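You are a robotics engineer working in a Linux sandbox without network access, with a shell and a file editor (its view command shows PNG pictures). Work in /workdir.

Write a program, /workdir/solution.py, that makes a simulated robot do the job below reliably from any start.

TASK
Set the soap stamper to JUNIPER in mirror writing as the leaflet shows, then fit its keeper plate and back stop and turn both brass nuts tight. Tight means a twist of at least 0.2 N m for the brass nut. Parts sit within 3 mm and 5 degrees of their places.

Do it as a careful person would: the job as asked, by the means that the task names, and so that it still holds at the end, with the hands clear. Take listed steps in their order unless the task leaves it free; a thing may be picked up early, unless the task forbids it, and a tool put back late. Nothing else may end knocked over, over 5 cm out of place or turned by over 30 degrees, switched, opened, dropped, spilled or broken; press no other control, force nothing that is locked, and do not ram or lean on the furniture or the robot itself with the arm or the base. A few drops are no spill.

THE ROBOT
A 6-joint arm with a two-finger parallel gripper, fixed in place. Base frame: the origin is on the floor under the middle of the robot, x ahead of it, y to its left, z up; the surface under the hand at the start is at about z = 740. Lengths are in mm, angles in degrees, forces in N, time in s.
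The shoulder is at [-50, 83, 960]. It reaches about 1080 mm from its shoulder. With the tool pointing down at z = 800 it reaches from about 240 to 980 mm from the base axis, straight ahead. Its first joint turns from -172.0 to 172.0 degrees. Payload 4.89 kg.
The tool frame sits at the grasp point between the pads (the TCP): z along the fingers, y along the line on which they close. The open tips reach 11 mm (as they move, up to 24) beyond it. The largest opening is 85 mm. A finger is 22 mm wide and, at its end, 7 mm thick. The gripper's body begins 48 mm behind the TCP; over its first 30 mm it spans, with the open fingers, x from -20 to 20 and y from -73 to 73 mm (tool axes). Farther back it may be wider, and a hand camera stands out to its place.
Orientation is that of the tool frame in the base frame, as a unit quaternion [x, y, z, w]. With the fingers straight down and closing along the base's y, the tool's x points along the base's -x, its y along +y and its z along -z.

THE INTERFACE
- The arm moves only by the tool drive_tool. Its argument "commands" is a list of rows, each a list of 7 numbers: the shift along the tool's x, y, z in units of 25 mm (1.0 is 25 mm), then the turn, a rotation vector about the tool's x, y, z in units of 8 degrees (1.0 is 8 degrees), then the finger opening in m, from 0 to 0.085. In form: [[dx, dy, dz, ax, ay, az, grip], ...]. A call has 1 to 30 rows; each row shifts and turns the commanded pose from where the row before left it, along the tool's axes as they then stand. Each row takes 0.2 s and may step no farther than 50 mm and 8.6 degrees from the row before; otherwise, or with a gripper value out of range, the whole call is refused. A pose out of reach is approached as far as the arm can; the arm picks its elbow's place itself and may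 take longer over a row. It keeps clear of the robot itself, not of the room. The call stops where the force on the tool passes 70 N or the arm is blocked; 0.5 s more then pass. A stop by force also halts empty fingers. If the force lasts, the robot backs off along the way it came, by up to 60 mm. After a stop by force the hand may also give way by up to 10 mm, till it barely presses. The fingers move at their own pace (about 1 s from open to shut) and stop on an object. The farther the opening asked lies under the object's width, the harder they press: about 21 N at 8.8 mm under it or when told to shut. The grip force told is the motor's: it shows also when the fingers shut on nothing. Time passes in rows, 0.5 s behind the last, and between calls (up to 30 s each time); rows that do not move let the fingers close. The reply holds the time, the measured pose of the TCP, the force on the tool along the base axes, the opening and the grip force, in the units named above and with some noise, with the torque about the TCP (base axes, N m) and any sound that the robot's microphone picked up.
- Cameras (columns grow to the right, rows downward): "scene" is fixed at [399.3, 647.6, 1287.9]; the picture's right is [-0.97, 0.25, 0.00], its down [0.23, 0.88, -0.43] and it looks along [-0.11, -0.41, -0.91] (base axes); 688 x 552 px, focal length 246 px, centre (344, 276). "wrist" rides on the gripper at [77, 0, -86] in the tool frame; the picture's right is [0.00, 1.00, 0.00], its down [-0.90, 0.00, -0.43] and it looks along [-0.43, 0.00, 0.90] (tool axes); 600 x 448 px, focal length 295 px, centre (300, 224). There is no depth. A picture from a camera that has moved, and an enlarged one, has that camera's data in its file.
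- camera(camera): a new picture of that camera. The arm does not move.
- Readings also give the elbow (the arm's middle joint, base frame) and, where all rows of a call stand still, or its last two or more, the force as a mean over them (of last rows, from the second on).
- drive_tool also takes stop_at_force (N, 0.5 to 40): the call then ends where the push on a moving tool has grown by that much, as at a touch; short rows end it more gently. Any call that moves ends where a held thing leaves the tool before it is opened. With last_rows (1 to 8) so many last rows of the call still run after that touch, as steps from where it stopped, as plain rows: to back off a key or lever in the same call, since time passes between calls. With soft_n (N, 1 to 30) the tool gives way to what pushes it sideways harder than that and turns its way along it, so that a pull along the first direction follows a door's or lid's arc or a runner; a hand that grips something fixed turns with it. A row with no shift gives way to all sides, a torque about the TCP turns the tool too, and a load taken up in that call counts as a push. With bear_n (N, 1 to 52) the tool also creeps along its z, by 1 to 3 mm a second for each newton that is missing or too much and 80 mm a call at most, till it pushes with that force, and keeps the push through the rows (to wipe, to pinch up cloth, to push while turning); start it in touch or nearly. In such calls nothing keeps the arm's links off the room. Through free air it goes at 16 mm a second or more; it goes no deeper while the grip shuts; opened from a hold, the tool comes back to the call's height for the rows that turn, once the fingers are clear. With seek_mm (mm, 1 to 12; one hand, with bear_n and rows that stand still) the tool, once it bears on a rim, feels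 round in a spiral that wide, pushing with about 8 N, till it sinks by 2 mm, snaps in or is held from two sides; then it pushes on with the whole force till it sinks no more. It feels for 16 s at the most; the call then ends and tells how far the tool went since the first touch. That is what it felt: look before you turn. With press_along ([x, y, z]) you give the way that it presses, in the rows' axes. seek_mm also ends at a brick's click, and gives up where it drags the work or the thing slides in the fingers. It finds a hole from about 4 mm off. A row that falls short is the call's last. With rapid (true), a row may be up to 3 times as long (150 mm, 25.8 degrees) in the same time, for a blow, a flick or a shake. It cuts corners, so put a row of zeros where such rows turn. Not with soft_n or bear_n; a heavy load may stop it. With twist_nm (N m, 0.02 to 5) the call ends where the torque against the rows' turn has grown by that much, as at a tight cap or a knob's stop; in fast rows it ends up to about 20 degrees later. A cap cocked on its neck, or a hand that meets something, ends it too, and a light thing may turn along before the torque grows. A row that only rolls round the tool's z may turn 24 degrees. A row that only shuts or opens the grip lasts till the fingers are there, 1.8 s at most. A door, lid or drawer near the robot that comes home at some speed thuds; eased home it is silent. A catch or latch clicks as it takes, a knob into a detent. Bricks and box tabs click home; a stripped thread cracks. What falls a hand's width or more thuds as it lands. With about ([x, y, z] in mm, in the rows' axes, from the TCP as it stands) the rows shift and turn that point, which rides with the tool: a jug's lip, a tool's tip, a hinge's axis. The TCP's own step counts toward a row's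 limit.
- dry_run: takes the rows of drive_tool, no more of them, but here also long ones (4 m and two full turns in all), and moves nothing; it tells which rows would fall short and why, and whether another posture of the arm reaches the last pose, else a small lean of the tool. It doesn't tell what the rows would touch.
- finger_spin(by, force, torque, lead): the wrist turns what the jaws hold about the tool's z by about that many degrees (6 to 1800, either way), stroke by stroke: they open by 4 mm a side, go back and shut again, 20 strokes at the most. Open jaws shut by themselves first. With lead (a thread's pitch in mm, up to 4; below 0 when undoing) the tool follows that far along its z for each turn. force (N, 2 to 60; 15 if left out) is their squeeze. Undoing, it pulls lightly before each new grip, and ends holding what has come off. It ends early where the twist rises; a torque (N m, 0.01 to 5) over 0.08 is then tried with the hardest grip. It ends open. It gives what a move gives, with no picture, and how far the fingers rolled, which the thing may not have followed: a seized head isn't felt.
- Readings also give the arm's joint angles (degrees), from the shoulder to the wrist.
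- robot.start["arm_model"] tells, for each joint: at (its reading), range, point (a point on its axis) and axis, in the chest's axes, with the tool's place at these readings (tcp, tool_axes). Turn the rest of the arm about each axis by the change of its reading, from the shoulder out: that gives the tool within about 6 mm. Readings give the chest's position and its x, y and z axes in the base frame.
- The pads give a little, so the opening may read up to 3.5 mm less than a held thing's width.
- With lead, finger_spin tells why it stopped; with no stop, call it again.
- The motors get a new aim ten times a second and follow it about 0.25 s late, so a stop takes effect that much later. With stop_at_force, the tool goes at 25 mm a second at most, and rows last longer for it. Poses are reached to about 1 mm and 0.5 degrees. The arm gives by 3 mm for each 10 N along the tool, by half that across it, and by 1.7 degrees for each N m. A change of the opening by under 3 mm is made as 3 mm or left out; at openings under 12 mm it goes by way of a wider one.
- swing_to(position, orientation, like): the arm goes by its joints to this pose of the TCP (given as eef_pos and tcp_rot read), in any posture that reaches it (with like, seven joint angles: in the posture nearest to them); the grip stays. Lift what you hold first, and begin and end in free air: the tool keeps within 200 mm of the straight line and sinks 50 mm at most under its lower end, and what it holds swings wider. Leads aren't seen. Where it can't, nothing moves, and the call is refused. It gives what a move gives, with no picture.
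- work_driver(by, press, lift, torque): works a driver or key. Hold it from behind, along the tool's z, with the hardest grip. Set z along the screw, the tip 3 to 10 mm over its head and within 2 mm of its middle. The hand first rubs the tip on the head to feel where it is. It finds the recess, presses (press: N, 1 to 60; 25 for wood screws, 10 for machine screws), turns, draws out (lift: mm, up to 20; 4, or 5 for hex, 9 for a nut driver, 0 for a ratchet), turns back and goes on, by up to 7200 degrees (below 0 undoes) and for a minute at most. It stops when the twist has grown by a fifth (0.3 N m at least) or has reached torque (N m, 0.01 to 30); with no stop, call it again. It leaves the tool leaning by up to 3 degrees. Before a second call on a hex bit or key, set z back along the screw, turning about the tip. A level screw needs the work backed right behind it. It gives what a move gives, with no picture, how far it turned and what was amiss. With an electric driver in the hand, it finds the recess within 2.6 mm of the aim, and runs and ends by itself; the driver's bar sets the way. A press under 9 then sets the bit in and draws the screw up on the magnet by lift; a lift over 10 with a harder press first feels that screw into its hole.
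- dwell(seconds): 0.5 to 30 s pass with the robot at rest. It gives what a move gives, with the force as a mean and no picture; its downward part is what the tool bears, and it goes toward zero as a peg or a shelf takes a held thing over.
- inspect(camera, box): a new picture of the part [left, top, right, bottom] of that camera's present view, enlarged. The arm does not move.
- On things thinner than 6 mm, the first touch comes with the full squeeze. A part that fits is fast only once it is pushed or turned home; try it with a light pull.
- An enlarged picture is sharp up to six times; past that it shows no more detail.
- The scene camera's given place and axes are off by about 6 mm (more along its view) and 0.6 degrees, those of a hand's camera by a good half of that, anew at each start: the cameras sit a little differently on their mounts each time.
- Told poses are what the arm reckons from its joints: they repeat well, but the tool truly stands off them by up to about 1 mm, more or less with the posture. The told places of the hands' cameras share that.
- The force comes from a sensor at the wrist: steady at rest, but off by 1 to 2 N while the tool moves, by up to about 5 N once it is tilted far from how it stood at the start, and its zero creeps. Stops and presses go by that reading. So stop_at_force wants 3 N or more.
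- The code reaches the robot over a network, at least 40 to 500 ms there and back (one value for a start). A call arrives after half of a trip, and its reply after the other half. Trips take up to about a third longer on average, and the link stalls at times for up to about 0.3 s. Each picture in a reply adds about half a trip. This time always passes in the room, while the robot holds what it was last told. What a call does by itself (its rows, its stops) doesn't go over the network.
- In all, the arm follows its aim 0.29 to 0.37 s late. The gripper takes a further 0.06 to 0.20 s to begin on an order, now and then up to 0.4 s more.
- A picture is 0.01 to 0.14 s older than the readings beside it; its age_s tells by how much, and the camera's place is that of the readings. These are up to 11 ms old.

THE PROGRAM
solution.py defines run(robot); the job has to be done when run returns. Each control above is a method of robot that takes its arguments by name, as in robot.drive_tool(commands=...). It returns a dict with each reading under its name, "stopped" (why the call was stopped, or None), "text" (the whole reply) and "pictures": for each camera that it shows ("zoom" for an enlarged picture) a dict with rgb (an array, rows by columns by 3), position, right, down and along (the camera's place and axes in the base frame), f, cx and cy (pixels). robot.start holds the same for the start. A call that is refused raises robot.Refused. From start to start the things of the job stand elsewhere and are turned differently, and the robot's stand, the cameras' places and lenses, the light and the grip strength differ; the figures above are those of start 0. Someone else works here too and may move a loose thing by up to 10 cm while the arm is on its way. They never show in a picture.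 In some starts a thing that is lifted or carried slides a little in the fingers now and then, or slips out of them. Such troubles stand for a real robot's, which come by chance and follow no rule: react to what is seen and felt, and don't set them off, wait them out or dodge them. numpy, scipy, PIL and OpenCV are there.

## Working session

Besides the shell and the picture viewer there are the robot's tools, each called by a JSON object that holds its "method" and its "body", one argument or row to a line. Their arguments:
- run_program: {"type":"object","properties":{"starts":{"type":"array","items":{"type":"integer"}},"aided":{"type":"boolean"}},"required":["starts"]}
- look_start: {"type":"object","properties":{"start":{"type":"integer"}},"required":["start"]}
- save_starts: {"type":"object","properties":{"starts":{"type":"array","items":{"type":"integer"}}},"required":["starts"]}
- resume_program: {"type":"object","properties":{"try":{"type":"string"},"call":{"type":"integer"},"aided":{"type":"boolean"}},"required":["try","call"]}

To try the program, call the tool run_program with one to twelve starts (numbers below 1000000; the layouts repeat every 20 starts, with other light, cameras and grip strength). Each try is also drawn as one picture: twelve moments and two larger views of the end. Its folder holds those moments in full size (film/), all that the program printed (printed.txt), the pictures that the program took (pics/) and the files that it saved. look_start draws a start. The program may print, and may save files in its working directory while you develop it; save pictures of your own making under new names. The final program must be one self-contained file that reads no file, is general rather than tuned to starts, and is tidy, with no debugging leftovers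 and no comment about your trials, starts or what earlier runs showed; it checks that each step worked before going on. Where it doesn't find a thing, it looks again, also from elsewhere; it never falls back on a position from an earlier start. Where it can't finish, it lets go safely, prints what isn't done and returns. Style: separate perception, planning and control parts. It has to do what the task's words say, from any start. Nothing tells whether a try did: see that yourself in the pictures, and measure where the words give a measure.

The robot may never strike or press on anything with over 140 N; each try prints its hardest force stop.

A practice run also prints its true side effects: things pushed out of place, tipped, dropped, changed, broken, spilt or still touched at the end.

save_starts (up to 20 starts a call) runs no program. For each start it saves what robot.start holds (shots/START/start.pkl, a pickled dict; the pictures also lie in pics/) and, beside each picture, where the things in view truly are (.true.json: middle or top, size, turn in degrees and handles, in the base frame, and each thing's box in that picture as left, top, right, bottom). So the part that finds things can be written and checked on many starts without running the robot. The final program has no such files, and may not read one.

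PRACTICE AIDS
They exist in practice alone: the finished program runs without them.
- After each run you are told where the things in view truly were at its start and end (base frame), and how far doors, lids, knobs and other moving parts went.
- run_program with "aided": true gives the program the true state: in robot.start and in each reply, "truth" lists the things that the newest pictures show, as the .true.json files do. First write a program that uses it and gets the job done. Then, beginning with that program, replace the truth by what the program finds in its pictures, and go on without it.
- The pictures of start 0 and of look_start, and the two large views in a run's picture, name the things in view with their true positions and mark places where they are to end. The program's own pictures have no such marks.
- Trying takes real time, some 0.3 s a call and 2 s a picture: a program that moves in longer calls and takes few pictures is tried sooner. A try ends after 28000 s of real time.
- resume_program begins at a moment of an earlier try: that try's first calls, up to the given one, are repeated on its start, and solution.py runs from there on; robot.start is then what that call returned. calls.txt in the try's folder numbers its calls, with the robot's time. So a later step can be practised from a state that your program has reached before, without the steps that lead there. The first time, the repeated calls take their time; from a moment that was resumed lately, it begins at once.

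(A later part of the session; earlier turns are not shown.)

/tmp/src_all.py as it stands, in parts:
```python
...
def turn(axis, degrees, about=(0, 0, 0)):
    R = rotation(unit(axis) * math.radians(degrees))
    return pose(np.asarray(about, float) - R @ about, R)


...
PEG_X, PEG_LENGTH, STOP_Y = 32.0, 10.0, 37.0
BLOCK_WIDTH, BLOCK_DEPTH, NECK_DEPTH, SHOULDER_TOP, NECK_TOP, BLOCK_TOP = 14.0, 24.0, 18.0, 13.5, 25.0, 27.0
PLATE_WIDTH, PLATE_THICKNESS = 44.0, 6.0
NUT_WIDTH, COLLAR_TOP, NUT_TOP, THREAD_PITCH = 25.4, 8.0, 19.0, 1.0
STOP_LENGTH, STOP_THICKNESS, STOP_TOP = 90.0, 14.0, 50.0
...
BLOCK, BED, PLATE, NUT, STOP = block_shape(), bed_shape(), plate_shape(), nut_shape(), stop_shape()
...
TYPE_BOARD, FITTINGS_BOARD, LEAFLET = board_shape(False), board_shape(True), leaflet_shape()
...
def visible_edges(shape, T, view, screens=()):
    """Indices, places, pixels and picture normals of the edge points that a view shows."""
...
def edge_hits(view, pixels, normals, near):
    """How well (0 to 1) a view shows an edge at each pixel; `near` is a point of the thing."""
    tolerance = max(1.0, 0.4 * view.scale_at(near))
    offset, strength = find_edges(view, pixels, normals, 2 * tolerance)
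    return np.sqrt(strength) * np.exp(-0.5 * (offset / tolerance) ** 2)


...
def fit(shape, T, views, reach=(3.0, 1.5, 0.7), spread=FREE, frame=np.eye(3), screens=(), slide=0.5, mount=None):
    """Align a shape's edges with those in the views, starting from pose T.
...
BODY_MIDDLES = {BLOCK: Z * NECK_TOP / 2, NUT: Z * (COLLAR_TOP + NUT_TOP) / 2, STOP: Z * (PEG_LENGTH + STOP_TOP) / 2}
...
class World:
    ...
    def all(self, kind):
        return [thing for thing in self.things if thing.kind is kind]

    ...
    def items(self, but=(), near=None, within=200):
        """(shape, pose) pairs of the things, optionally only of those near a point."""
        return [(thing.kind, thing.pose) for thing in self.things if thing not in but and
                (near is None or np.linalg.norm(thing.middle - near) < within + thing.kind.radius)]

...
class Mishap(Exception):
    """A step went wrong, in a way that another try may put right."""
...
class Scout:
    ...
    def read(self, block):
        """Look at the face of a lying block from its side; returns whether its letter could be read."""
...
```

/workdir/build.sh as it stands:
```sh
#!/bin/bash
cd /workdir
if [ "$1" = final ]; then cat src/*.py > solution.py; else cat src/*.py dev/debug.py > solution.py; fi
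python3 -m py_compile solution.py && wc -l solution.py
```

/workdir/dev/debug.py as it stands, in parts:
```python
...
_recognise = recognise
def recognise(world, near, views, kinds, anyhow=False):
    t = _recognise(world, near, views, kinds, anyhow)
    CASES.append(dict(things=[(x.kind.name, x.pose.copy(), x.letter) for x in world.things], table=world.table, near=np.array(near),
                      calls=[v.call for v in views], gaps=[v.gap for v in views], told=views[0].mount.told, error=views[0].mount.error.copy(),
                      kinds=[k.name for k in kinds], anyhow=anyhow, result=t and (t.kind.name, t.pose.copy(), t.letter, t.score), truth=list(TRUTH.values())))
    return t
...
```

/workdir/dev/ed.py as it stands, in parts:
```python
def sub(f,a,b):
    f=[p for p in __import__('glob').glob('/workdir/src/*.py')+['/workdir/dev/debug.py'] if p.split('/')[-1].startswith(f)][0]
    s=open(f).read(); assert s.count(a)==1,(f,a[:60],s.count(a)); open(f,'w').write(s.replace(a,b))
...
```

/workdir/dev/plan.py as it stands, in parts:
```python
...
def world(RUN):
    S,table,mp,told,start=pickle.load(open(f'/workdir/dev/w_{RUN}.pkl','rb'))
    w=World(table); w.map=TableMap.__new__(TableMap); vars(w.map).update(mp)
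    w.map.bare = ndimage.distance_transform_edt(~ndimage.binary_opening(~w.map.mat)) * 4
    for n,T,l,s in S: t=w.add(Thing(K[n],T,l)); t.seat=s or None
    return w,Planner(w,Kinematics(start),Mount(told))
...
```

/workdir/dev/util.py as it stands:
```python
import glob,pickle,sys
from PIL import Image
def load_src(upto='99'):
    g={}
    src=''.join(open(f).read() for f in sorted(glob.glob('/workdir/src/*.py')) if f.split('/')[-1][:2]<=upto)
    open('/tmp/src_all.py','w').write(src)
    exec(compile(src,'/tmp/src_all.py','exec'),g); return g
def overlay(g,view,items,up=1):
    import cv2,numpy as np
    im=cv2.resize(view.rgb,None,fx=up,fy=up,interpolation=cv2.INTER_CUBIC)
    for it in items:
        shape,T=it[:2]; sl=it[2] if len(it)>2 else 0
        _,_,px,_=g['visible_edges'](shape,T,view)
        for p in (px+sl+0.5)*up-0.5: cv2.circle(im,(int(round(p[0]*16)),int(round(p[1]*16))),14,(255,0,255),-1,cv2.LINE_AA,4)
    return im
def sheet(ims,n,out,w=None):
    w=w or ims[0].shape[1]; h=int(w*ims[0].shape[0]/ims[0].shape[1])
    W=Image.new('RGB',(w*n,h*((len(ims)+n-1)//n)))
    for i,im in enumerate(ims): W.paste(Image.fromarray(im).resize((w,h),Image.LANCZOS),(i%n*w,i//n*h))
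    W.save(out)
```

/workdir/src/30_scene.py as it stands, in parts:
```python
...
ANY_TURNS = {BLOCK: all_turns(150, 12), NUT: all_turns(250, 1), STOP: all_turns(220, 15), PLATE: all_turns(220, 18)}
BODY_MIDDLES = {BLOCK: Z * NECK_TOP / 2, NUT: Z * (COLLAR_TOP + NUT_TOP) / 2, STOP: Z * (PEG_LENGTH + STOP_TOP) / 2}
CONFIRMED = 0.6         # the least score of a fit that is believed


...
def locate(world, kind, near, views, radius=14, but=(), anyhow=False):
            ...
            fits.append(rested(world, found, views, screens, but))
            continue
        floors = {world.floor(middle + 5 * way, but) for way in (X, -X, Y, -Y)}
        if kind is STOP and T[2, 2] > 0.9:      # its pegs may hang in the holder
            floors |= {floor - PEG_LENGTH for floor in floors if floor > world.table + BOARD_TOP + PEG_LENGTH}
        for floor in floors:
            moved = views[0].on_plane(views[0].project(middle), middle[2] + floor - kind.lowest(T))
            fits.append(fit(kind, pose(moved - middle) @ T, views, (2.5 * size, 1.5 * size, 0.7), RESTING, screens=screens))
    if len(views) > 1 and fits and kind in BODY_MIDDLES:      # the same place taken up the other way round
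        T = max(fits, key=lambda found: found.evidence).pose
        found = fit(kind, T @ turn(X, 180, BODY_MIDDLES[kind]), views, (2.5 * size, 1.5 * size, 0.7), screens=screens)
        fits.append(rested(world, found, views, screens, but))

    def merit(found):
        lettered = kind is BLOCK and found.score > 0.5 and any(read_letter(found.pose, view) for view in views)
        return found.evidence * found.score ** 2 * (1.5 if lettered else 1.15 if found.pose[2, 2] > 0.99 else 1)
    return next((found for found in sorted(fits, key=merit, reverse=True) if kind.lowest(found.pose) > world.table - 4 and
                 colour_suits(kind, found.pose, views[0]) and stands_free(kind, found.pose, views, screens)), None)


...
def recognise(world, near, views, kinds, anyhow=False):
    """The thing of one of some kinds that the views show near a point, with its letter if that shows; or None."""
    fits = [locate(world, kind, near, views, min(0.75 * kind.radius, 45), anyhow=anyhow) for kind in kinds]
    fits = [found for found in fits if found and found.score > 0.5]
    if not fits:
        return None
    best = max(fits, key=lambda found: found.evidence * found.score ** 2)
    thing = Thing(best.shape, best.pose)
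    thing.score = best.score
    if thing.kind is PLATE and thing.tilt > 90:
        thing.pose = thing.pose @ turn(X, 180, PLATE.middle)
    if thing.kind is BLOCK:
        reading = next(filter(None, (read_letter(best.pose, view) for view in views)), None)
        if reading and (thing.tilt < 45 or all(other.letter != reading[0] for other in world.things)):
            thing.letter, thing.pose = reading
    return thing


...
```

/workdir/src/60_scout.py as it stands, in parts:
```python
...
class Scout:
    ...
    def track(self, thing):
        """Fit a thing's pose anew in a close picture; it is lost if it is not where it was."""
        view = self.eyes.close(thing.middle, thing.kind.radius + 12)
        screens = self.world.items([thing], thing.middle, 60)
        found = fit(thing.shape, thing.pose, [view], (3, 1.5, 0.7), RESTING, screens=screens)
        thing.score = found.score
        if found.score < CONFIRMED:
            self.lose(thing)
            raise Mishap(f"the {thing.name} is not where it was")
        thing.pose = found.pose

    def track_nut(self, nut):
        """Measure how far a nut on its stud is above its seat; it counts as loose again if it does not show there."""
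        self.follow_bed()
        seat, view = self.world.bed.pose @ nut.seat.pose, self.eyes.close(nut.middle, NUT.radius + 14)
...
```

```bash
cd /workdir && cat src/70_job.py
```

```text
# =============================================================================
# The job: doing
# =============================================================================

SNUG = 0.08                     # N m at which a nut has met something
TIGHT = (0.32, 0.26, 0.23, 0.21)    # N m; the lower ones for fingers that slip before the higher
RUN_DOWN = 1700                 # so far a nut turns on its stud and is still loose
TRIES = 14                      # for each step


class Hand:
    """Takes things, sets them down and lowers them into seats."""

    def __init__(self, scout):
        self.scout, self.world, self.pilot = scout, scout.world, scout.pilot
        self.arm, self.planner = self.pilot.arm, self.pilot.planner

    # -- taking and setting down ----------------------------------------------

    def reach_for(self, thing, grasp, track):
        """Bring the open fingers down round a thing, seen anew by `track`; returns where they should then be."""
        arm = self.arm
        for _ in range(3):
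            planned = thing.pose @ grasp.tool
            self.pilot.go(planned @ shift(z=-HOVER), grasp.opening)
            track(thing)
            goal = thing.pose @ grasp.tool
            if gap_between(planned, goal)[0] < 4:
                break
        arm.move([goal @ shift(z=-42)])
        if arm.feel(goal @ shift(z=-20), 7, step=5) > 6 or arm.feel(goal, 7, step=4) > 3:
            arm.move([goal @ shift(z=-HOVER)], step=15)
            if not thing.seat:
                self.scout.lose(thing)
            raise Mishap(f"the fingers met something at the {thing.name}")
        return goal

    def take(self, thing, T, grasp, measure=False):
        """Grasp and lift a thing, given the twin pose that the grasp is meant for."""
        arm = self.arm
        thing.pose = T
        goal = self.reach_for(thing, grasp, self.scout.track)
        arm.fingers(grasp.width - 12)
        missed = (inverse(arm.pose) @ goal)[:3, 3] * (1, 0, 1)
        arm.load, arm.hold, arm.width = thing, shift(*missed) @ inverse(grasp.tool), arm.gap
        if not -4.5 < arm.gap - grasp.width < 2.5 or (measure and not self.scout.track_load(self.scout.load_views(), False)):
            self.let_go(grasp.opening)
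            self.scout.lose(thing)
            raise Mishap(f"the fingers missed the {thing.name}")
        arm.move([lifted(arm.pose, 18)], step=6)

    def let_go(self, opening=0.0):
        """Open the fingers and draw them back along their length."""
        arm = self.arm
        arm.load = None
        arm.fingers(max(opening, arm.gap + 12))
        arm.move([arm.pose @ shift(z=-HOVER)], step=15)

    def set_down(self, T):
        """Put what the hand holds on the mat at a pose, and see how it has come to rest."""
        arm, thing = self.arm, self.arm.load
        self.pilot.go(lifted(T, 30) @ inverse(arm.hold))
        arm.move([lifted(T, 14) @ inverse(arm.hold)], step=8)
        arm.feel(lifted(T, -4) @ inverse(arm.hold), 3)
        self.let_go()
        self.world.forget(thing)
        if not self.scout.glance(apply(T, thing.kind.middle), [thing.kind]):
            self.scout.lose(thing)

    def push(self, thing, start, end):
        """Slide a thing along with the shut fingers, which go from one pose to the other."""
        arm = self.arm
        self.pilot.go(lifted(start, HOVER))
        arm.fingers(0)
        if arm.feel(start, 7, step=4) < 3:
            arm.feel(end, 10, step=4)
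            thing.pose = shift(*(arm.pose - start)[:2, 3]) @ thing.pose
            arm.move([shift(*4 * unit((start - end)[:3, 3])) @ arm.pose], step=4)
        arm.move([lifted(arm.pose, HOVER)], step=15)
        self.scout.lose(thing)

    def turn_up(self, thing):
        """Move a thing to the open mat, as far upright as one grasp turns it.

        Where the hand cannot get at it, move what is in the way, or else push it. Returns whether anything could be done.
        """
        if plan := self.planner.turning(thing, thing.pose):
            T, grasp, goal = plan
            self.take(thing, T, grasp)
            self.set_down(goal)
        elif obstacle := self.planner.obstacle(thing):
            self.turn_up(obstacle)
        elif plan := self.planner.push(thing):
            self.push(thing, *plan)
        else:
            return False
        return True

    def get_clear(self):
        """Rise from wherever a mishap has left the hand, and put what it holds on the mat."""
        arm = self.arm
        if arm.pose[2, 3] < self.world.table + 130:
            arm.move([lifted(arm.pose, 35)], step=8)
        if arm.load:
            grasp, thing = Grasp(inverse(arm.hold), arm.width), arm.load
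            ups = sorted((up for up, _ in STANCES[thing.kind]), key=lambda up: -up @ thing.pose[2, :3])
            for up in ups:
                for goal in self.planner.placings(thing, grasp, up):
                    return self.set_down(goal)
            raise Mishap(f"there is no place to put the {thing.name}")

    def put_down_here(self):
        """Lower what the hand holds until it rests on something, and let go."""
        self.arm.feel(lifted(self.arm.pose, self.world.table - self.arm.pose[2, 3]), 3, step=4)
        self.let_go()

    # -- lowering parts into seats, given as poses in the bed's frame -----------

    def tool_for(self, seat, up=0.0):
        """The tool's pose that brings the thing in the hand to a seat, or so far above it."""
        return lifted(self.world.bed.pose @ seat, up) @ inverse(self.arm.hold)

    def height_over(self, seat):
        return self.arm.load.pose[2, 3] - (self.world.bed.pose @ seat)[2, 3]

    def line_up(self, seat, height):
        """Hold the part over its seat and measure it and the bed from there."""
        arm, scout, thing = self.arm, self.scout, self.arm.load
        for _ in range(4):
            self.pilot.go(self.tool_for(seat, height))
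            views = scout.load_views()
            if not scout.track_load(views, True):
                raise Mishap(f"the {thing.name} has shifted in the hand")
            if not scout.track_bed(views if len(views) > 1 else [*views, scout.eyes.wide()]):
                scout.find_bed()
                continue
            distance, angle = gap_between(arm.pose, self.tool_for(seat, height))
            if distance < 5 and angle < 4:
                arm.move([self.tool_for(seat, height - 1)], step=5)
                return
        raise Mishap(f"the {thing.name} could not be lined up")

    def lower(self, seat, heights, force):
        """Lower the part towards a seat step by step; returns how far above the seat it is then.

        The steps do not turn the tool: the wrist's joints stick, and would jump.
        """
        arm = self.arm
        for height in heights:
            for _ in range(2):
                way = lifted(self.world.bed.pose @ seat, height)[:3, 3] - arm.load.pose[:3, 3]
                if arm.feel(shift(*way) @ arm.pose, force) < 1.5 or self.height_over(seat) < 1:
                    break
            if self.height_over(seat) > max(height, 0) + 2:
                break
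        return self.height_over(seat)

    def insert(self, seat, rim, end, force):
        """Lower the part through an opening `rim` above its seat to `end` above it, feeling for the way where it catches."""
        deep_enough = max(0.3 * rim, 0.5 * (rim + end) if end > 2 else 0)
        if self.lower(seat, (rim + 4, rim + 1.5, end), force) > deep_enough:
            self.arm.seek(force + 2, 2.5)
        if self.height_over(seat) > deep_enough:
            raise Jammed(f"the {self.arm.load.name} did not go in")


class Job:
    """The steps of the task."""

    def __init__(self, robot):
        self.refused = robot.Refused
        self.world = World(table=740.0)
        self.arm = Arm(robot)
        self.eyes = Eyes(robot, self.arm)
        self.planner = Planner(self.world, Kinematics(robot.start), self.eyes.mount)
        self.pilot = Pilot(self.arm, self.planner)
        self.scout = Scout(self.world, self.eyes, self.pilot)
        self.hand = Hand(self.scout)
        self.surveyed = False
        self.row_in_doubt = False
        self.tight = set()          # nuts

    # -- choosing a part and putting it in its place ----------------------------

    def candidate(self, seat):
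        """The likeliest loose thing for a seat; a lying block with its letter unread may be any."""
        things = [thing for thing in self.world.all(seat.kind) if not thing.seat and
                  (thing.letter == seat.letter or (thing.letter is None and (thing.tilt > 45 or not thing.sure)))]
        return max(things, key=lambda thing: (thing.letter == seat.letter, thing.score), default=None)

    def strays(self):
        """The loose things that lie on the bed, from its left end on."""
        things = [(self.world.on_bed(thing)[:3, 3], thing) for thing in self.world.things if thing.kind in SMALL and not thing.seat]
        return [thing for (x, y, _), thing in sorted(things, key=lambda item: item[0][0]) if abs(x) < 110 and abs(y) < 50]

    def adopt(self):
        """Count a fitting that is found in its place as fitted; returns whether there was one."""
        for seat in (PLATE_SEAT, *NUT_SEATS, STOP_SEAT):
            for thing in self.world.all(seat.kind):
                if thing.sure and not thing.seat and not self.world.seated(seat) and seat.holds(self.world.on_bed(thing)):
                    thing.seat = seat
                    return True
        return False

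    def install(self, seat):
        """Find a seat's part and put it there, or else do one of the things that have to come first."""
        self.scout.look_for_lost()
        for thing in self.strays():
            if not thing.sure:
                self.scout.make_sure(thing)
        thing = self.scout.find(lambda: self.candidate(seat))
        if self.adopt() or (thing.letter != seat.letter and self.scout.read(thing)):
            return
        in_the_way = self.planner.burdens(thing) + self.strays()
        for other in in_the_way if in_the_way != [thing] else ():
            if self.hand.turn_up(other):
                return
        if thing.letter == seat.letter and (plan := self.planner.fitting(thing, thing.pose, seat)):
            self.hand.take(thing, *plan, measure=True)
            {BLOCK: self.put_block, PLATE: self.put_plate, NUT: self.put_nut, STOP: self.put_stop}[seat.kind](seat)
        elif not self.hand.turn_up(thing):
            thing.sure = False
            raise Mishap(f"the {thing.name} cannot be reached")

    def leave(self, seat):
        """Let go of a part on its seat, draw back and see that it sits there."""
        world, thing = self.world, self.arm.load
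        local = world.on_bed(thing)
        self.hand.let_go()
        thing.pose, thing.seat = world.bed.pose @ shift(*local[:2, 3], seat.pose[2, 3]) @ turn(Z, heading(local[:3, 0])), seat
        self.scout.follow_bed()
        self.scout.track(thing)
        if not seat.holds(world.on_bed(thing)):
            thing.seat = None
            raise Jammed(f"the {thing.name} does not sit right")

    def row_end(self):
        """Where along the pocket the blocks that are in it end."""
        row = [self.world.on_bed(block)[0, 3] for block in self.world.all(BLOCK) if block.seat]
        return min(row) - BLOCK_WIDTH / 2 if row else POCKET_END

    def put_block(self, seat):
        """Lower a block a little apart from the one before it, then slide it up to that one."""
        hand, arm, block = self.hand, self.arm, self.arm.load
        end = self.row_end()
        play = end + POCKET_END - BLOCK_WIDTH
        apart, entry = (shift(end - BLOCK_WIDTH / 2 - gap, 0, BED_TOP) for gap in (2.3, min(2.3, play / 2)))
        hand.line_up(apart, BLOCK_TOP + 4)
        hand.lower(apart, [NECK_TOP - 3], 6)
        hand.insert(entry, FRAME_TOP - BED_TOP, 1.0, 7)
        if seat is not BLOCK_SEATS[-1]:
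            if hand.height_over(seat.pose) < 0.5 or arm.stopped:
                arm.move([lifted(arm.pose, 1.2)])       # off the pocket's floor, whose friction would feel like the next block
            short = seat.pose[0, 3] - self.world.on_bed(block)[0, 3]
            arm.feel(shift(*self.world.bed.pose[:3, 0] * (short + 1.2)) @ arm.pose, 5, step=1)
        self.leave(seat)
        self.row_in_doubt = seat is BLOCK_SEATS[-1]
        if seat is BLOCK_SEATS[-2] and self.row_end() + POCKET_END < BLOCK_WIDTH + 0.6:
            block.seat = None
            raise Mishap("the row leaves no room for the last block")

    def check_row(self):
        """Read the row; a block that is not as it should be, and all after it, count as loose again."""
        row = [block for block in map(self.world.seated, BLOCK_SEATS) if block]
        doubtful = self.scout.unconfirmed(row)
        for block in row[min(map(row.index, doubtful), default=len(row)):]:
            block.seat, block.sure = None, block not in doubtful
        self.row_in_doubt = False

    def put_plate(self, seat):
        self.hand.line_up(seat.pose, STUD_TOP - FRAME_TOP + 9)
        self.hand.insert(seat.pose, STUD_TOP - FRAME_TOP, -1.5, 6)
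        self.leave(seat)

    def put_stop(self, seat):
        self.hand.line_up(seat.pose, PEG_LENGTH + 14)
        self.hand.insert(seat.pose, PEG_LENGTH, -2.0, 8)
        self.leave(seat)

    # -- the nuts ---------------------------------------------------------------

    def facing_base(self, T, tool):
        """A nut's pose T turned about its axis so that a tool that holds it has its camera towards the robot."""
        return T @ turn(Z, self.pilot.azimuth_of_base(T[:3, 3]) - heading((T @ tool)[:3, 0]))

    def put_nut(self, seat):
        """Set a nut on its stud and run it most of the way down."""
        hand, arm, nut, bed = self.hand, self.arm, self.arm.load, self.world.bed
        place = inverse(bed.pose) @ self.facing_base(bed.pose @ seat.pose, inverse(arm.hold))
        stud = STUD_TOP - place[2, 3]
        hand.line_up(place, stud + 12)
        hand.insert(place, stud, stud - 6, 4)
        nut.seat, arm.load, rolled = seat, None, 0
        while rolled < RUN_DOWN - 90 and not (rolled and arm.stopped):
            rolled += max(arm.spin(RUN_DOWN - rolled, torque=SNUG), 200)
        nut.pose = lifted(nut.pose, -THREAD_PITCH * rolled / 360)
        hand.let_go()
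        self.scout.track_nut(nut)

    def tighten(self, seat):
        """Turn a nut until it holds the torque, and see that it is then down on the plate."""
        hand, arm, nut = self.hand, self.arm, self.world.seated(seat)
        grasp = fitting_grasps(NUT)[0]
        nut.pose = self.facing_base(nut.pose, grasp.tool)
        hand.reach_for(nut, grasp, self.scout.track_nut)
        nut.pose = lifted(nut.pose, -THREAD_PITCH * arm.spin(1080, torque=SNUG) / 360)
        holds = bool(arm.stopped) and any(arm.twist_to(torque) for torque in TIGHT)
        hand.let_go()
        height = self.scout.track_nut(nut)
        if holds and height < 1.5:
            self.tight.add(nut)
        elif holds:         # it binds on the way: ease it back before the next try
            hand.reach_for(nut, grasp, self.scout.track_nut)
            arm.spin(-360)
            hand.let_go()

    # -- the whole --------------------------------------------------------------

    def survey(self):
        self.scout.survey()
        self.surveyed = True

    def undone(self):
        """What is not done yet, in order, each with the action that takes it further."""
        steps = [] if self.surveyed else [("the parts are not found", self.survey)]
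        steps += [("the word is not checked", self.check_row)] * self.row_in_doubt
        steps += [(f"the {seat.name} is not in place", functools.partial(self.install, seat))
                  for seat in (*BLOCK_SEATS, PLATE_SEAT, *NUT_SEATS, STOP_SEAT) if not self.world.seated(seat)]
        return steps + [(f"the {seat.name} is not tight", functools.partial(self.tighten, seat))
                        for seat in NUT_SEATS if self.world.seated(seat) not in self.tight]

    def attempt(self, *actions):
        """Run actions until one of them goes wrong; returns whether none did."""
        try:
            for action in actions:
                action()
        except (Mishap, self.refused) as mishap:
            print("Mishap:", mishap)
            if isinstance(mishap, Slipped):
                self.scout.lose(mishap.thing)
            if isinstance(mishap, Jammed) and not self.world.seated(PLATE_SEAT):
                self.row_in_doubt = True
            return False
        return True

    def park(self):
        self.pilot.go(shift(430, self.arm.pose[1, 3], self.world.table + 280) @ DOWN)

    def run(self):
        tries, well = collections.Counter(), True
        while (steps := self.undone()) and tries[steps[0][0]] < TRIES:
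            lack, action = steps[0]
            tries[lack] += 1
            well = self.attempt(action) if well else self.attempt(self.hand.get_clear, action)
        if not well and not self.attempt(self.hand.get_clear) and self.arm.load:
            self.attempt(self.hand.put_down_here)
        self.attempt(self.park)
        print("Not done: " + "; ".join(lack for lack, _ in steps) if steps else "The stamper is set and its nuts are tight.")


def run(robot):
    Job(robot).run()
```

```bash
cd /workdir && cat src/40_planning.py
```

```text
# =============================================================================
# Planning
# =============================================================================

DOWN = pose(axes=np.diag([-1.0, 1.0, -1.0]))        # fingers down, the camera on the robot's side
HOVER = 55.0            # so far back from a grasp, the camera looks straight at the thing
CARRYING_HEIGHT = 43.0  # of a thing's underside over the table
STRAY = 1.1             # of the fingertips from the line along which they are to come down
TIP_CLEARANCE = 1.8     # of the fingertips over the surface that a thing rests on


class Kinematics:
    """The arm's six joints, from the model that the robot gives."""

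    def __init__(self, start):
        model = start["arm_model"]
        chest = pose(start["chest position"], np.transpose(start["chest axes"]))
        self.moving = [low < high for low, high in model["range"]]
        self.rest, limits, points, axes = (np.array(model[key], float)[self.moving] for key in ("at", "range", "point", "axis"))
        self.points, self.axes = apply(chest, points), unit(axes @ chest[:3, :3].T)
        self.tool = chest @ pose(model["tcp"], np.transpose(model["tool_axes"]))
        self.low, self.high = limits[:, 0] + 3, limits[:, 1] - 3
        self.low[2], self.low[4], self.high[4] = 15, 20, 160        # away from a straight elbow or wrist

    def chain(self, joints):
        """The tool's pose, and each joint's point and axis."""
        T, points, axes = np.eye(4), [], []
        for point, axis, change in zip(self.points, self.axes, joints - self.rest):
            points.append(apply(T, point))
            axes.append(T[:3, :3] @ axis)
            T = T @ turn(axis, change, point)
        return T @ self.tool, np.array(points), np.array(axes)

    def solve(self, goal, seed=None, slack=0.0):
        """Joint angles for a tool pose in the arm's usual posture, or None where there are none."""
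        if seed is None:
            joints = self.rest.copy()
            joints[0] += heading(goal[:3, 3] - self.points[0]) - heading(self.tool[:3, 3] - self.points[0])
            R = self.chain(joints)[0][:3, :3].T @ goal[:3, :3]
            joints[5] += math.degrees(math.atan2(R[1, 0] - R[0, 1], R[0, 0] + R[1, 1]))
        else:
            joints = seed.copy()
        for _ in range(25):
            T, points, axes = self.chain(joints)
            error = np.r_[goal[:3, 3] - T[:3, 3], 200 * rotvec_of(goal[:3, :3] @ T[:3, :3].T)]
            if np.linalg.norm(error) < 0.5:
                if seed is None:
                    joints[5] = (joints[5] + 180) % 360 - 180
                return joints if ((joints > self.low - slack) & (joints < self.high + slack)).all() else None
            J = np.c_[np.cross(axes, T[:3, 3] - points), 200 * axes].T
            step = np.degrees(np.linalg.solve(J.T @ J + 25 * np.eye(6), J.T @ error))
            joints += step / max(1.0, np.abs(step).max() / 20)
        return None

    def spheres(self, joints):
        """Centres and radii of spheres that cover the forearm and the wrist."""
        T, points, _ = self.chain(joints)
        bends = [*points[2:5], apply(T, (0, 0, -242))]
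        links = np.vstack([np.linspace(a, b, count) for a, b, count in zip(bends, bends[1:], (6, 3, 3))])
        body = apply(T, [(0, 0, z) for z in (-115, -145, -185)])
        return np.vstack([links, body]), np.r_[np.full(len(links), 72.0), 46.0, 48.0, 52.0]


@functools.lru_cache(maxsize=None)
def hand_points(opening):
    """Points all over the gripper, and the room that each wants; the fingertips want some only sideways."""
    points, room = [], []
    for k, box in enumerate(hand_boxes(opening)):
        spacing, margin = (3.8, 0.0) if k < 4 else (9.0, 4.0) if k < 8 else (12.0, 6.0)
        ranges = np.reshape(box, (3, 2)) + (0 if margin else np.outer((1, 1, 0), (-STRAY, STRAY)))
        grid = np.array(list(itertools.product(*(np.linspace(a, b, math.ceil((b - a) / spacing) + 1) for a, b in ranges))))
        points.append(grid[np.isclose(grid[:, :, None], ranges).any((1, 2))])
        room.append(np.full(len(points[-1]), margin))
    return np.vstack(points), np.concatenate(room)


class Grasp:
    """A way to hold a thing: the tool's pose in the thing's frame, and the width between the pads."""

    def __init__(self, tool, width, drawback=0.0):
        self.tool, self.width, self.drawback = tool, width, drawback
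        self.opening = width + 16       # before the fingers shut


def grasp_at(tip, approach, closing, width, drawback=0.0):
    axes = np.column_stack([np.cross(closing, approach), closing, approach])
    return Grasp(pose(np.asarray(tip, float) - fingertip(width) * approach, axes), width, drawback)


def twins(thing, T):
    """The poses in which a thing would look and work just as in pose T."""
    if thing.kind is NUT:
        if abs(T[2, 2]) < 0.9:
            return [T @ turn(Z, heading(np.cross(T[2, :3], Z)))]
        return [T @ turn(Z, a) for a in range(0, 180, 15)]
    if thing.kind is BLOCK and thing.letter not in tuple(SAME_UPSIDE_DOWN):
        return [T]
    return [T, T @ turn(Z, 180)]


def fitting_grasps(kind):
    """The grasps with which a kind of part can be put in its place."""
    if kind is BLOCK:       # by the neck, with the pads clear of the block before it; best seen from that side
        return [grasp_at((-4.8, 0, SHOULDER_TOP + 2), -Z, way * Y, NECK_DEPTH, 0.2 * (1 + way)) for way in (-1, 1)]
    if kind is PLATE:       # by its long edges, with the tips just above its underside
        return [grasp_at((0, 0, 1.0), -Z, way * Y, PLATE_WIDTH) for way in (-1, 1)]
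    if kind is NUT:         # by the head, with the tips above the letters once it is down
        return [grasp_at((0, 0, COLLAR_TOP + up), -Z, way * Y, NUT_WIDTH, up / 10) for up in (1, 3.5) for way in (-1, 1)]
    return [grasp_at((0, 0, 34 + 11 * abs(math.sin(math.radians(slant)))), turn(Y, slant)[:3, :3] @ -Z, way * Y,
                     STOP_THICKNESS, abs(slant) / 50)       # by its faces, above the plate; slanting where it stands on end
            for slant in (0, 15, -15, 28, -28, 38, -38) for way in (-1, 1)]


# The pairs of opposite faces by which a thing can be moved: the axis through
# them, their distance and the part of the plane midway that the pads should cover.
FACES = {
    BLOCK: [(Y, BLOCK_DEPTH, (-7, 7, 0, 0, 0, SHOULDER_TOP)), (X, BLOCK_WIDTH, (0, 0, -9, 9, 0, NECK_TOP)),
            (Z, BLOCK_TOP, (-5, 5, -7, 7, 13.5, 13.5)), (Y, NECK_DEPTH, (-7, 7, 0, 0, SHOULDER_TOP + 3, NECK_TOP))],
    NUT: [(X, NUT_WIDTH, (0, 0, -4, 4, COLLAR_TOP, NUT_TOP)), (Z, NUT_TOP, (-7, 7, -7, 7, 9.5, 9.5))],
    STOP: [(Y, STOP_THICKNESS, (-12, 12, 0, 0, 20, 40)),
           *((Z, STOP_TOP - PEG_LENGTH, (x - 12, x + 12, -7, 7, 30, 30)) for x in (0, 12, -12))],
    PLATE: [(Y, PLATE_WIDTH, (-11, 11, 0, 0, 0, 3)),
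            *((Y, PLATE_WIDTH / 2 - 10, (-11, 11, y, y, 0, 3)) for y in (16, -16))],      # one finger in its window
}
# The directions of a thing that may be set upwards, with the number of turns that it then still needs.
STANCES = {
    BLOCK: [(Z, 0), (X, 1), (-X, 1), (Y, 1), (-Y, 1), (-Z, 2)],
    NUT: [(Z, 0), (Y, 1), (-Y, 1), (-Z, 2)],
    STOP: [(Z, 0.8), (X, 1), (-X, 1), (Y, 2), (-Y, 2)],
    PLATE: [(Z, 0)],
}


def face_grasps(kind, face, approach, closing, ups, firmness):
    """Grasps on a face with the tips off the ground whichever of `ups` is up, the firmest first.

    They cover at least `firmness` times as much of the face as the best of them.
    """
    _, width, box = face
    samples = np.array(list(itertools.product(*(np.linspace(a, b, 9 if b > a else 1) for a, b in np.reshape(box, (3, 2))))))
    across, tips = np.cross(closing, approach), []
    for offset in (0, 2, -2, 4, -4, 7, -7, 10, -10):
        start = samples.mean(0) + offset * across
        heights = [start @ up - 11 * abs(across @ up) - (kind.corners @ up).min() - TIP_CLEARANCE for up in ups]
        deepest = min(9.0, *(height / -(approach @ up) for height, up in zip(heights, ups)))
        for short in (0, 3, 6, 8.5):
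            tip = start + (deepest - short) * approach
            covered = np.mean((np.abs((samples - tip) @ across) <= 11) & ((samples - tip) @ approach <= 0))
            tips.append((covered - (abs(offset) + short) / 200, tip))
    tips.sort(key=lambda item: -item[0])
    return [grasp_at(tip, approach, closing, width) for covered, tip in tips if covered > max(0.18, firmness * tips[0][0])]


def lean_cost(approach, closing, up):
    """How awkward a leaning hand is; with the camera on its low side it cannot lean as far."""
    lean = angle_between(-approach, up)
    limit = 68 if np.cross(closing, approach) @ up > 0 else 42
    return (lean / limit) ** 2 if lean <= limit else math.inf


def slants(kind, axis, up, below):
    """The ways to turn a thing about the axis on which the fingers shut, so that fewer than `below` turns are left.

    Each is a cost, the approach and closing directions, the direction that ends upwards and the turns left.
    """
    if abs(axis @ up) > 0.6:
        return
    for angle, side, (new_up, turns) in itertools.product(range(-66, 67, 6), (1, -1), STANCES[kind]):
        if turns < below and abs(new_up @ axis) < 0.1:
            approach = turn(axis, angle)[:3, :3] @ -unit(up - (up @ axis) * axis)
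            cost = 3 * turns + 1.2 * lean_cost(approach, side * axis, up) + lean_cost(approach, side * axis, new_up)
            if cost < math.inf:
                yield cost, approach, side * axis, new_up, turns


class Planner:
    """Chooses grasps, viewpoints and paths that keep the arm clear of what is known."""

    def __init__(self, world, kinematics, mount):
        self.world, self.kinematics, self.mount = world, kinematics, mount

    def room(self, points, margins, but=(), table=True):
        """The least distance of points from the table and the things on it, less the points' margins."""
        margins = np.broadcast_to(margins, len(points))
        least = (points[:, 2] - margins).min() - self.world.table if table else math.inf
        for thing in self.world.things:
            near = np.linalg.norm(points - thing.middle, axis=1) - margins < thing.kind.radius + 25
            if thing not in but and near.any():
                least = min(least, (thing.kind.distance(apply(inverse(thing.pose), points[near])) - margins[near]).min())
        return least

    def clearance(self, tool, opening, joints=None, but=(), load=None):
        """The room round the hand, with what it holds (shape, pose in the hand) and, given the joints, the arm."""
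        points, margins = hand_points(round(opening))
        parts = [(apply(tool, points), margins)]
        if load:
            parts.append((apply(tool @ load[1], load[0].points), np.zeros(len(load[0].points))))
        if joints is not None:
            parts.append(self.kinematics.spheres(joints))
        return self.room(*(np.concatenate(column) for column in zip(*parts)), but)

    def allows(self, tool, opening, room=0.5, but=()):
        """Whether the arm reaches a pose and has room there."""
        if self.clearance(tool, opening, but=but) < room:
            return False
        joints = self.kinematics.solve(tool)
        return joints is not None and self.room(*self.kinematics.spheres(joints), but) >= room

    def can_grasp(self, T, grasp, thing):
        """Whether the hand can come down on a thing at pose T and shut; the grasp's opening is set to suit."""
        tool = T @ grasp.tool
        plays = [play for play in (16, 11, 7, 5)        # with others, a finger would land on another part of it
                 if thing.kind.distance(apply(grasp.tool, hand_points(round(grasp.width + play))[0])).min() > 0.8]
        if not (5 in plays and self.allows(tool, grasp.width, 0.3, [thing]) and
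                self.allows(tool @ shift(z=-HOVER), grasp.width + 16, 5, [thing])):
            return False
        for play in plays[:-1]:
            grasp.opening = grasp.width + play
            if all(self.clearance(tool @ shift(z=-back), grasp.opening, but=[thing]) >= 0.3 for back in (0, 8, 18, 32)):
                return True
        return False

    def fitting(self, thing, start, seat):
        """A twin of a thing's pose and a grasp with which it can be taken from there and put on a seat."""
        options, seat = [], self.world.bed.pose @ seat.pose
        for T in twins(thing, start):
            for grasp in fitting_grasps(thing.kind):
                lean = lean_cost(*(T @ grasp.tool)[:3, [2, 1]].T, Z)
                if lean < math.inf and abs((T @ grasp.tool)[2, 1]) < 0.5:
                    backward = (T @ grasp.tool)[0, 0] + (seat @ grasp.tool)[0, 0] * (thing.kind is not NUT)
                    options.append((grasp.drawback + lean + 0.05 * backward, T, grasp))
        row = [thing, *(block for block in self.world.all(BLOCK) if block.seat)]     # the grasps are made to clear it
        for _, T, grasp in sorted(options, key=lambda option: option[0]):
            tool = seat @ grasp.tool
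            if thing.kind is not NUT and not all(self.allows(lifted(tool, up), grasp.width, -1, row) for up in (0, HOVER)):
                continue
            if self.can_grasp(T, grasp, thing):
                return T, grasp
        return None

    def free_sites(self, moved):
        """Open places on the mat for a thing that is moved, the most open and nearest first."""
        table_map = self.world.map
        places = table_map.points[::6, ::6][table_map.inland[::6, ::6] > 45]
        points = np.c_[places, np.full(len(places), self.world.table + 5)]
        free = np.minimum(table_map.at(table_map.bare, places) + 20, 130.0)
        for thing in self.world.things:
            if thing is not moved:
                free = np.minimum(free, thing.kind.distance(apply(inverse(thing.pose), points)))
        reach = np.linalg.norm(places - self.kinematics.points[0, :2], axis=1)
        cost = np.linalg.norm(places - moved.middle[:2], axis=1) - 3 * free + 2 * np.maximum(np.abs(reach - 560) - 150, 0)
        sites = []
        for i in np.argsort(cost):
            if free[i] > min(moved.kind.radius, 55) + 22 and all(np.linalg.norm(places[i] - site) > 70 for site in sites):
                sites.append(places[i])
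        return sites[:10]

    def placings(self, thing, grasp, up):
        """Poses on the open mat in which a thing can be set down with its direction `up` upwards."""
        level = swing(up, Z) if up[2] > -0.99 else turn(X, 180)
        level = lifted(level, self.world.table - thing.kind.lowest(level))
        tool, middle = level @ grasp.tool, apply(level, thing.kind.middle)
        points, margins = hand_points(round(grasp.width))
        spare = (apply(tool, points)[:, 2] - margins).min() - self.world.table - 0.1
        for site in self.free_sites(thing) if spare > -1.5 else ():
            outward = heading(site - self.kinematics.points[0, :2])
            for aside in (0, 45, -45, 90, -90, 135, -135, 180):
                spin = turn(Z, outward + 180 + aside - heading(tool[:3, 0] * np.sign(tool[2, 0] + 0.1)), middle)
                T = shift(*(site - middle[:2])) @ spin @ level
                there, outline = T @ grasp.tool, apply(lifted(T, 0.5), thing.kind.points)
                if (self.world.map.at(self.world.map.inland, outline).min() > 8 and self.room(outline, 15, [thing], False) > 0 and
                        self.allows(there, grasp.width, min(0.3, spare), [thing]) and
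                        all(self.allows(step, grasp.width + 16, 1, [thing]) for step in (there @ shift(z=-HOVER), lifted(there, 40)))):
                    yield T

    def turning(self, thing, start, below=math.inf):
        """A way to bring a thing at a pose nearer to standing upright in the open, with fewer than `below` turns left.

        It is a twin pose, a grasp and a pose on the mat from which the rest can be done; None if there is none.
        """
        options = []
        for T in twins(thing, start)[:None if thing.kind is NUT else 1]:
            for rank, face in enumerate(FACES[thing.kind]):
                options += [(cost + 0.1 * rank, T, face, *rest) for cost, *rest in slants(thing.kind, face[0], T[2, :3], below)]
        options.sort(key=lambda option: option[0])
        for firmness, (_, T, face, approach, closing, up, turns) in itertools.product((0.75, 0), options):
            grasps = face_grasps(thing.kind, face, approach, closing, [T[2, :3], up], firmness)
            if not grasps or self.kinematics.solve(T @ grasps[0].tool) is None:
                continue
            grasp = next((grasp for grasp in grasps if self.can_grasp(T, grasp, thing)), None)
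            for goal in itertools.islice(self.placings(thing, grasp, up), 8) if grasp else ():
                on_end = thing.kind is STOP and turns == 1      # a slanting grasp takes it to its seat from there
                if turns < 1 or (self.fitting(thing, goal, STOP_SEAT) if on_end else self.turning(thing, goal, turns)):
                    return T, grasp, goal
        return None

    def obstacle(self, thing):
        """A loose part of the job without which there would be room to move a thing; None if there is none."""
        others = [other for other in self.world.things if other is not thing and other.kind in (BLOCK, NUT, STOP) and
                  not other.seat and other.letter in (None, *WORD) and np.linalg.norm(other.middle - thing.middle) < 120]
        removed, plan = [], None
        for other in sorted(others, key=lambda other: np.linalg.norm(other.middle - thing.middle)):
            if not plan:
                self.world.forget(other)
                removed.append(other)
                plan = self.turning(thing, thing.pose)
        self.world.things += removed
        return next((other for other in reversed(removed) if plan and self.turning(other, other.pose)), None)

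    def pusher(self, thing, way, distance):
        """A pose from which the shut fingers can push a thing through its middle, as low as there is room for."""
        tips, bottom = hand_points(0)[0], thing.kind.lowest(thing.pose)
        for height, side in itertools.product((TIP_CLEARANCE, 5, 8, 11, 15, 20), (0, 180)):
            over = shift(*thing.middle[:2], bottom + height + fingertip(0)) @ turn(Z, heading(way) + side) @ DOWN
            poses = [shift(*-back * way) @ over for back in np.arange(thing.kind.radius + 20, 0, -1.5)]
            low, high = ([thing.kind.distance(apply(inverse(thing.pose) @ lifted(T, up), tips)).min() for T in poses] for up in (0, 3))
            if min(high) > 0:
                return None
            start = poses[max(0, np.argmax(np.less(low, 3)) - 1)]
            if (all(self.clearance(shift(*along * way) @ start, 0, but=[thing]) > 0.8 for along in range(0, distance + 9, 5)) and
                    all(self.allows(shift(*along * way + up * Z) @ start, 0, 0.8, [thing])
                        for along in (0, distance + 4) for up in (0, 20, HOVER))):
                return start
        return None

    def push(self, thing):
        """The tool's first and last pose for a push that frees a thing for a grasp, or failing that moves it; or None."""
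        points = apply(lifted(thing.pose, 1.5), thing.kind.points)
        contact = min(0.0, self.room(points, 0, [thing])) - 0.3
        flattest = min(thing.pose[:3, :3].T, key=lambda axis: round(abs(axis[2]), 1))
        ways, fallback = [turn(Z, heading(flattest) + angle)[:3, 0] for angle in (0, 180, 90, 270, 45, 135, 225, 315)], None
        for distance in (20, 40, 65, 100, 140):
            ways = [way for way in ways if self.world.map.at(self.world.map.inland, thing.middle + distance * way) > 45 and
                    all(self.room(points + along * way, 0, [thing]) > contact for along in range(5, distance + 1, 5))]
            for way in ways:
                if (start := self.pusher(thing, way, distance)) is not None:
                    plan = start, shift(*(distance + 4) * way) @ start
                    fall = next((down for down in range(40) if self.room(points + distance * way - down * Z, 0, [thing]) < 1.6), 0)
                    if self.turning(thing, shift(*distance * way - fall * Z) @ thing.pose):
                        return plan
                    fallback = plan if distance <= 40 or not fallback else fallback
        return fallback

    def burdens(self, thing):
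        """The small things that lean on a thing or lie over it."""
        return [other for other in self.world.things
                if other is not thing and other.kind in (BLOCK, NUT, STOP) and not other.seat and other.tilt > 3 and
                any(thing.kind.distance(apply(inverse(lifted(thing.pose, up)), apply(other.pose, other.kind.points))).min() < 1
                    for up in range(2, 40, 4))]

    def viewpoint(self, point, distance, azimuths, leans=(0,)):
        """A tool pose whose camera looks at a point, from the first of the azimuths that will do."""
        for azimuth, lean in itertools.product(azimuths, leans):
            tool = turn(Z, azimuth - 180) @ turn(Y, -lean) @ DOWN
            tool[:3, 3] = point - apply(tool @ self.mount.true, (0, 0, distance))
            if self.allows(tool, 85, 15):
                return tool
        return None

    def traverse(self, start, goal, joints, opening, load, but):
        """Poses along a straight line on which the wrist turns the way that its joints allow; None if blocked."""
        first, last = self.kinematics.solve(start, joints, slack=3), self.kinematics.solve(goal)
        if first is None or last is None:
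            return None
        count = math.ceil(max(gap_between(start, goal)[0] / 30, np.abs(last - first)[3:].max() / 7.5, 1))
        path, axis = [], self.kinematics.points[0]
        for share in np.arange(1, count + 1) / count:
            joints = first + share * (last - first)
            T, position = self.kinematics.chain(joints)[0], start[:3, 3] + share * (goal[:3, 3] - start[:3, 3])
            T = turn(Z, heading(position - axis) - heading(T[:3, 3] - axis)) @ T
            T = goal if share == 1 else pose(position, T[:3, :3])
            joints = self.kinematics.solve(T, joints, slack=2.5)
            if joints is None or self.clearance(T, opening, joints, but, load) < (12 if share < 1 else 2):
                return None
            path.append(T)
        return path

    def route(self, start, joints, goal, opening, load=None, but=()):
        """Legs that lead up, across and down to a pose, as low as there is room for; None if there is no way."""
        joints = np.array(joints)[self.kinematics.moving]
        inward = (start[:3, 3] + goal[:3, 3]) / 2
        inward[0] = min(inward[0], 480)
        lowest = 0.0
        if load and gap_between(start, goal)[0] > 30:       # carry it over any block that may have been missed
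            lowest = max(T[2, 3] + self.world.table + CARRYING_HEIGHT - load[0].lowest(T @ load[1]) for T in (start, goal))
        for detour, rise in itertools.product((False, True), (0, 15, 30, 50, 80, 130, 200)):
            height = max(min(start[2, 3], goal[2, 3]), lowest) + rise
            a, b = (lifted(T, max(0, height - T[2, 3])) for T in (start, goal))
            if self.clearance(a, opening, but=but, load=load) < 6:
                continue
            stops = [a, pose((*inward[:2], max(a[2, 3], b[2, 3])), DOWN[:3, :3]), b] if detour else [a, b]
            legs = [self.traverse(p, q, self.kinematics.solve(p) if k else joints, opening, load, but)
                    for k, (p, q) in enumerate(zip(stops, stops[1:]))]
            if all(legs):
                return [[a]] * int(a[2, 3] > start[2, 3]) + legs + [[goal]] * int(b[2, 3] > goal[2, 3])
        return None
```

```bash
cd /workdir && cat dev/ed.py dev/reg.py && cat > /tmp/e1.py <<'EOF'
exec(open('/workdir/dev/ed.py').read())
sub('30','''def recognise(world, near, views, kinds, anyhow=False):''','''def upside_down(T, views, screens):
    """Whether the views show a back stop's pegs on the other side of its body than pose T has them."""
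    evidence = 0.0
    for view in views:
        seen = fit(STOP, T, [view], (2, 1, 0.7), (1, 1, 1, 1, 1, 1), screens=screens).pose
        for way, place in ((-1, seen), (1, turned_over(STOP, seen))):
            index, _, pixels, normals = visible_edges(STOP, place, view, screens)
            pegs = STOP.outline_only[index]
            if pegs.sum() > 1:
                evidence += way * (edge_hits(view, pixels[pegs], normals[pegs], place[:3, 3]) - 0.3).sum()
    return evidence > 1


def recognise(world, near, views, kinds, anyhow=False):''')
sub('30','''        thing.pose = thing.pose @ turn(X, 180, PLATE.middle)
''','''        thing.pose = turned_over(PLATE, thing.pose)
    if thing.kind is STOP and upside_down(thing.pose, views, world.items(world.all(LEAFLET), near, 60)):
        thing.pose = turned_over(STOP, thing.pose)
''')
sub('30','''BODY_MIDDLES = {BLOCK: Z * NECK_TOP / 2, NUT: Z * (COLLAR_TOP + NUT_TOP) / 2, STOP: Z * (PEG_LENGTH + STOP_TOP) / 2}
CONFIRMED = 0.6         # the least score of a fit that is believed
''','''BODY_HEIGHTS = {BLOCK: (0, NECK_TOP), NUT: (COLLAR_TOP, NUT_TOP), STOP: (PEG_LENGTH, STOP_TOP), PLATE: (0, PLATE_THICKNESS)}
CONFIRMED = 0.6         # the least score of a fit that is believed


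def turned_over(kind, T):
    """The pose in which a thing's body takes up the same place as in pose T, but upside down."""
    return T @ turn(X, 180, Z * np.mean(BODY_HEIGHTS[kind]))
''')
sub('30','''    if len(views) > 1 and fits and kind in BODY_MIDDLES:      # the same place taken up the other way round
        T = max(fits, key=lambda found: found.evidence).pose
        found = fit(kind, T @ turn(X, 180, BODY_MIDDLES[kind]), views, (2.5 * size, 1.5 * size, 0.7), screens=screens)
''','''    if len(views) > 1 and fits and kind is not PLATE:
        T = max(fits, key=lambda found: found.evidence).pose
        found = fit(kind, turned_over(kind, T), views, (2.5 * size, 1.5 * size, 0.7), screens=screens)
''')
sub('60','''            raise Mishap(f"the {thing.name} is not where it was")
        thing.pose = found.pose
''','''            raise Mishap(f"the {thing.name} is not where it was")
        thing.pose = found.pose
        if thing.kind is STOP and upside_down(thing.pose, [view], screens):
            thing.pose, thing.seat = turned_over(STOP, thing.pose), None
            raise Mishap("the back stop is the other way round")
''')
EOF
python3 /tmp/e1.py && ./build.sh && cat dev/replay.py
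```

```text
def sub(f,a,b):
    f=[p for p in __import__('glob').glob('/workdir/src/*.py')+['/workdir/dev/debug.py'] if p.split('/')[-1].startswith(f)][0]
    s=open(f).read(); assert s.count(a)==1,(f,a[:60],s.count(a)); open(f,'w').write(s.replace(a,b))
def cut(f,a,b,new):
    """replace from the start of a up to (not including) b"""
    f=[p for p in __import__('glob').glob('/workdir/src/*.py')+['/workdir/dev/debug.py'] if p.split('/')[-1].startswith(f)][0]
    s=open(f).read(); assert s.count(a)==1,(f,a[:60],s.count(a)); i=s.index(a); j=len(s) if b is None else s.index(b,i+len(a)); open(f,'w').write(s[:i]+new+s[j:])
"""reg.py RUN.. : re-run recorded recognise() cases with the present source; prints those that changed (ALL=1: all)."""
import sys,os,time
runs=sys.argv[1:]
def case(c):
    K={k.name:k for k in (BLOCK,NUT,STOP,PLATE,BED,TYPE_BOARD,FITTINGS_BOARD,LEAFLET)}
    w=World(c['table']); w.things=[Thing(K[n],T,l) for n,T,l in c['things']]
    m=Mount(c['told']); m.error=c['error']
    return w,c['near'],[View(pic(k),m,[(hand_shape(g),np.eye(4))]) for k,g in zip(c['calls'],c['gaps'])],[K[n] for n in c['kinds']],c['anyhow'],K
for RUN in runs:
    exec(open('/workdir/dev/replay.py').read())
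    n=0
    for c in pickle.load(open(f'runs/{RUN}/cases.pkl','rb')):
        if os.environ.get('CALL') and int(os.environ['CALL']) not in c['calls']: continue
        *args,K=case(c); t=_recognise(*args); TRUTH=dict(enumerate(c['truth'])); n+=1
        o=c['result']
        if o: x=Thing(K[o[0]],o[1],o[2]); x.score=o[3]; o=x
        if os.environ.get('ALL') or bool(o)!=bool(t) or (o and (o.kind is not t.kind or o.letter!=t.letter or difference(o.kind,o.pose,t.pose)>2)):
            _print(RUN[4:],c['calls'],'OLD',(describe(o) or '-')[:62],'\n      NEW',describe(t))
        if os.environ.get('CALL'): sheet([ov(v,[(t.shape,t.pose)] if t else []) for v in args[2]],2,'/tmp/a.png',600)
    _print(RUN,n,'cases')
2413 solution.py
"""exec this with RUN set; gives the source's names, and replay(upto) that runs the job on recorded replies."""
import sys,os,glob,pickle; sys.path.insert(0,'/workdir/dev')
from PIL import Image
from util import overlay as _ov, sheet
os.makedirs('/tmp/replay',exist_ok=True); os.chdir('/tmp/replay')
_src=open(f'/workdir/runs/{RUN}/solution.py').read() if globals().get('OLD') else ''.join(open(f).read() for f in sorted(glob.glob('/workdir/src/*.py'))+['/workdir/dev/debug.py'])
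open('/tmp/src_all.py','w').write(_src); exec(compile(_src,'/tmp/src_all.py','exec'))
os.chdir('/workdir')
REPLIES=pickle.load(open(f'runs/{RUN}/replies.pkl','rb'))
_files=sorted(glob.glob(f'runs/{RUN}/pics/*.png'),key=lambda f:(int(os.path.basename(f).split('_')[0]),f))
for _r in REPLIES:
    for _n,_p in sorted(_r.get('pictures',{}).items()): _p['file']=_files.pop(0)
def load(k):
    r=REPLIES[k]
    for p in r.get('pictures',{}).values(): p['rgb']=np.array(Image.open(p['file']).convert('RGB'))
    return r
def pic(k): return next(iter(load(k)['pictures'].values()))
class Halt(BaseException): pass
class Fake:
    Refused=RuntimeError
    def __init__(s,upto): s.start=load(0); s.k=0; s.upto=upto
    def __getattr__(s,name):
        def call(**kw):
            s.k+=1
            if s.k>s.upto or s.k>=len(REPLIES): raise Halt
            return load(s.k)
        return call
def replay(upto):
    global PROXY,JOB
    PROXY=Proxy(Fake(upto)); JOB=Job(PROXY)
    try: JOB.run()
    except Halt: pass
    return JOB
def ov(view,items,up=1): return _ov(globals(),view,items,up)
```

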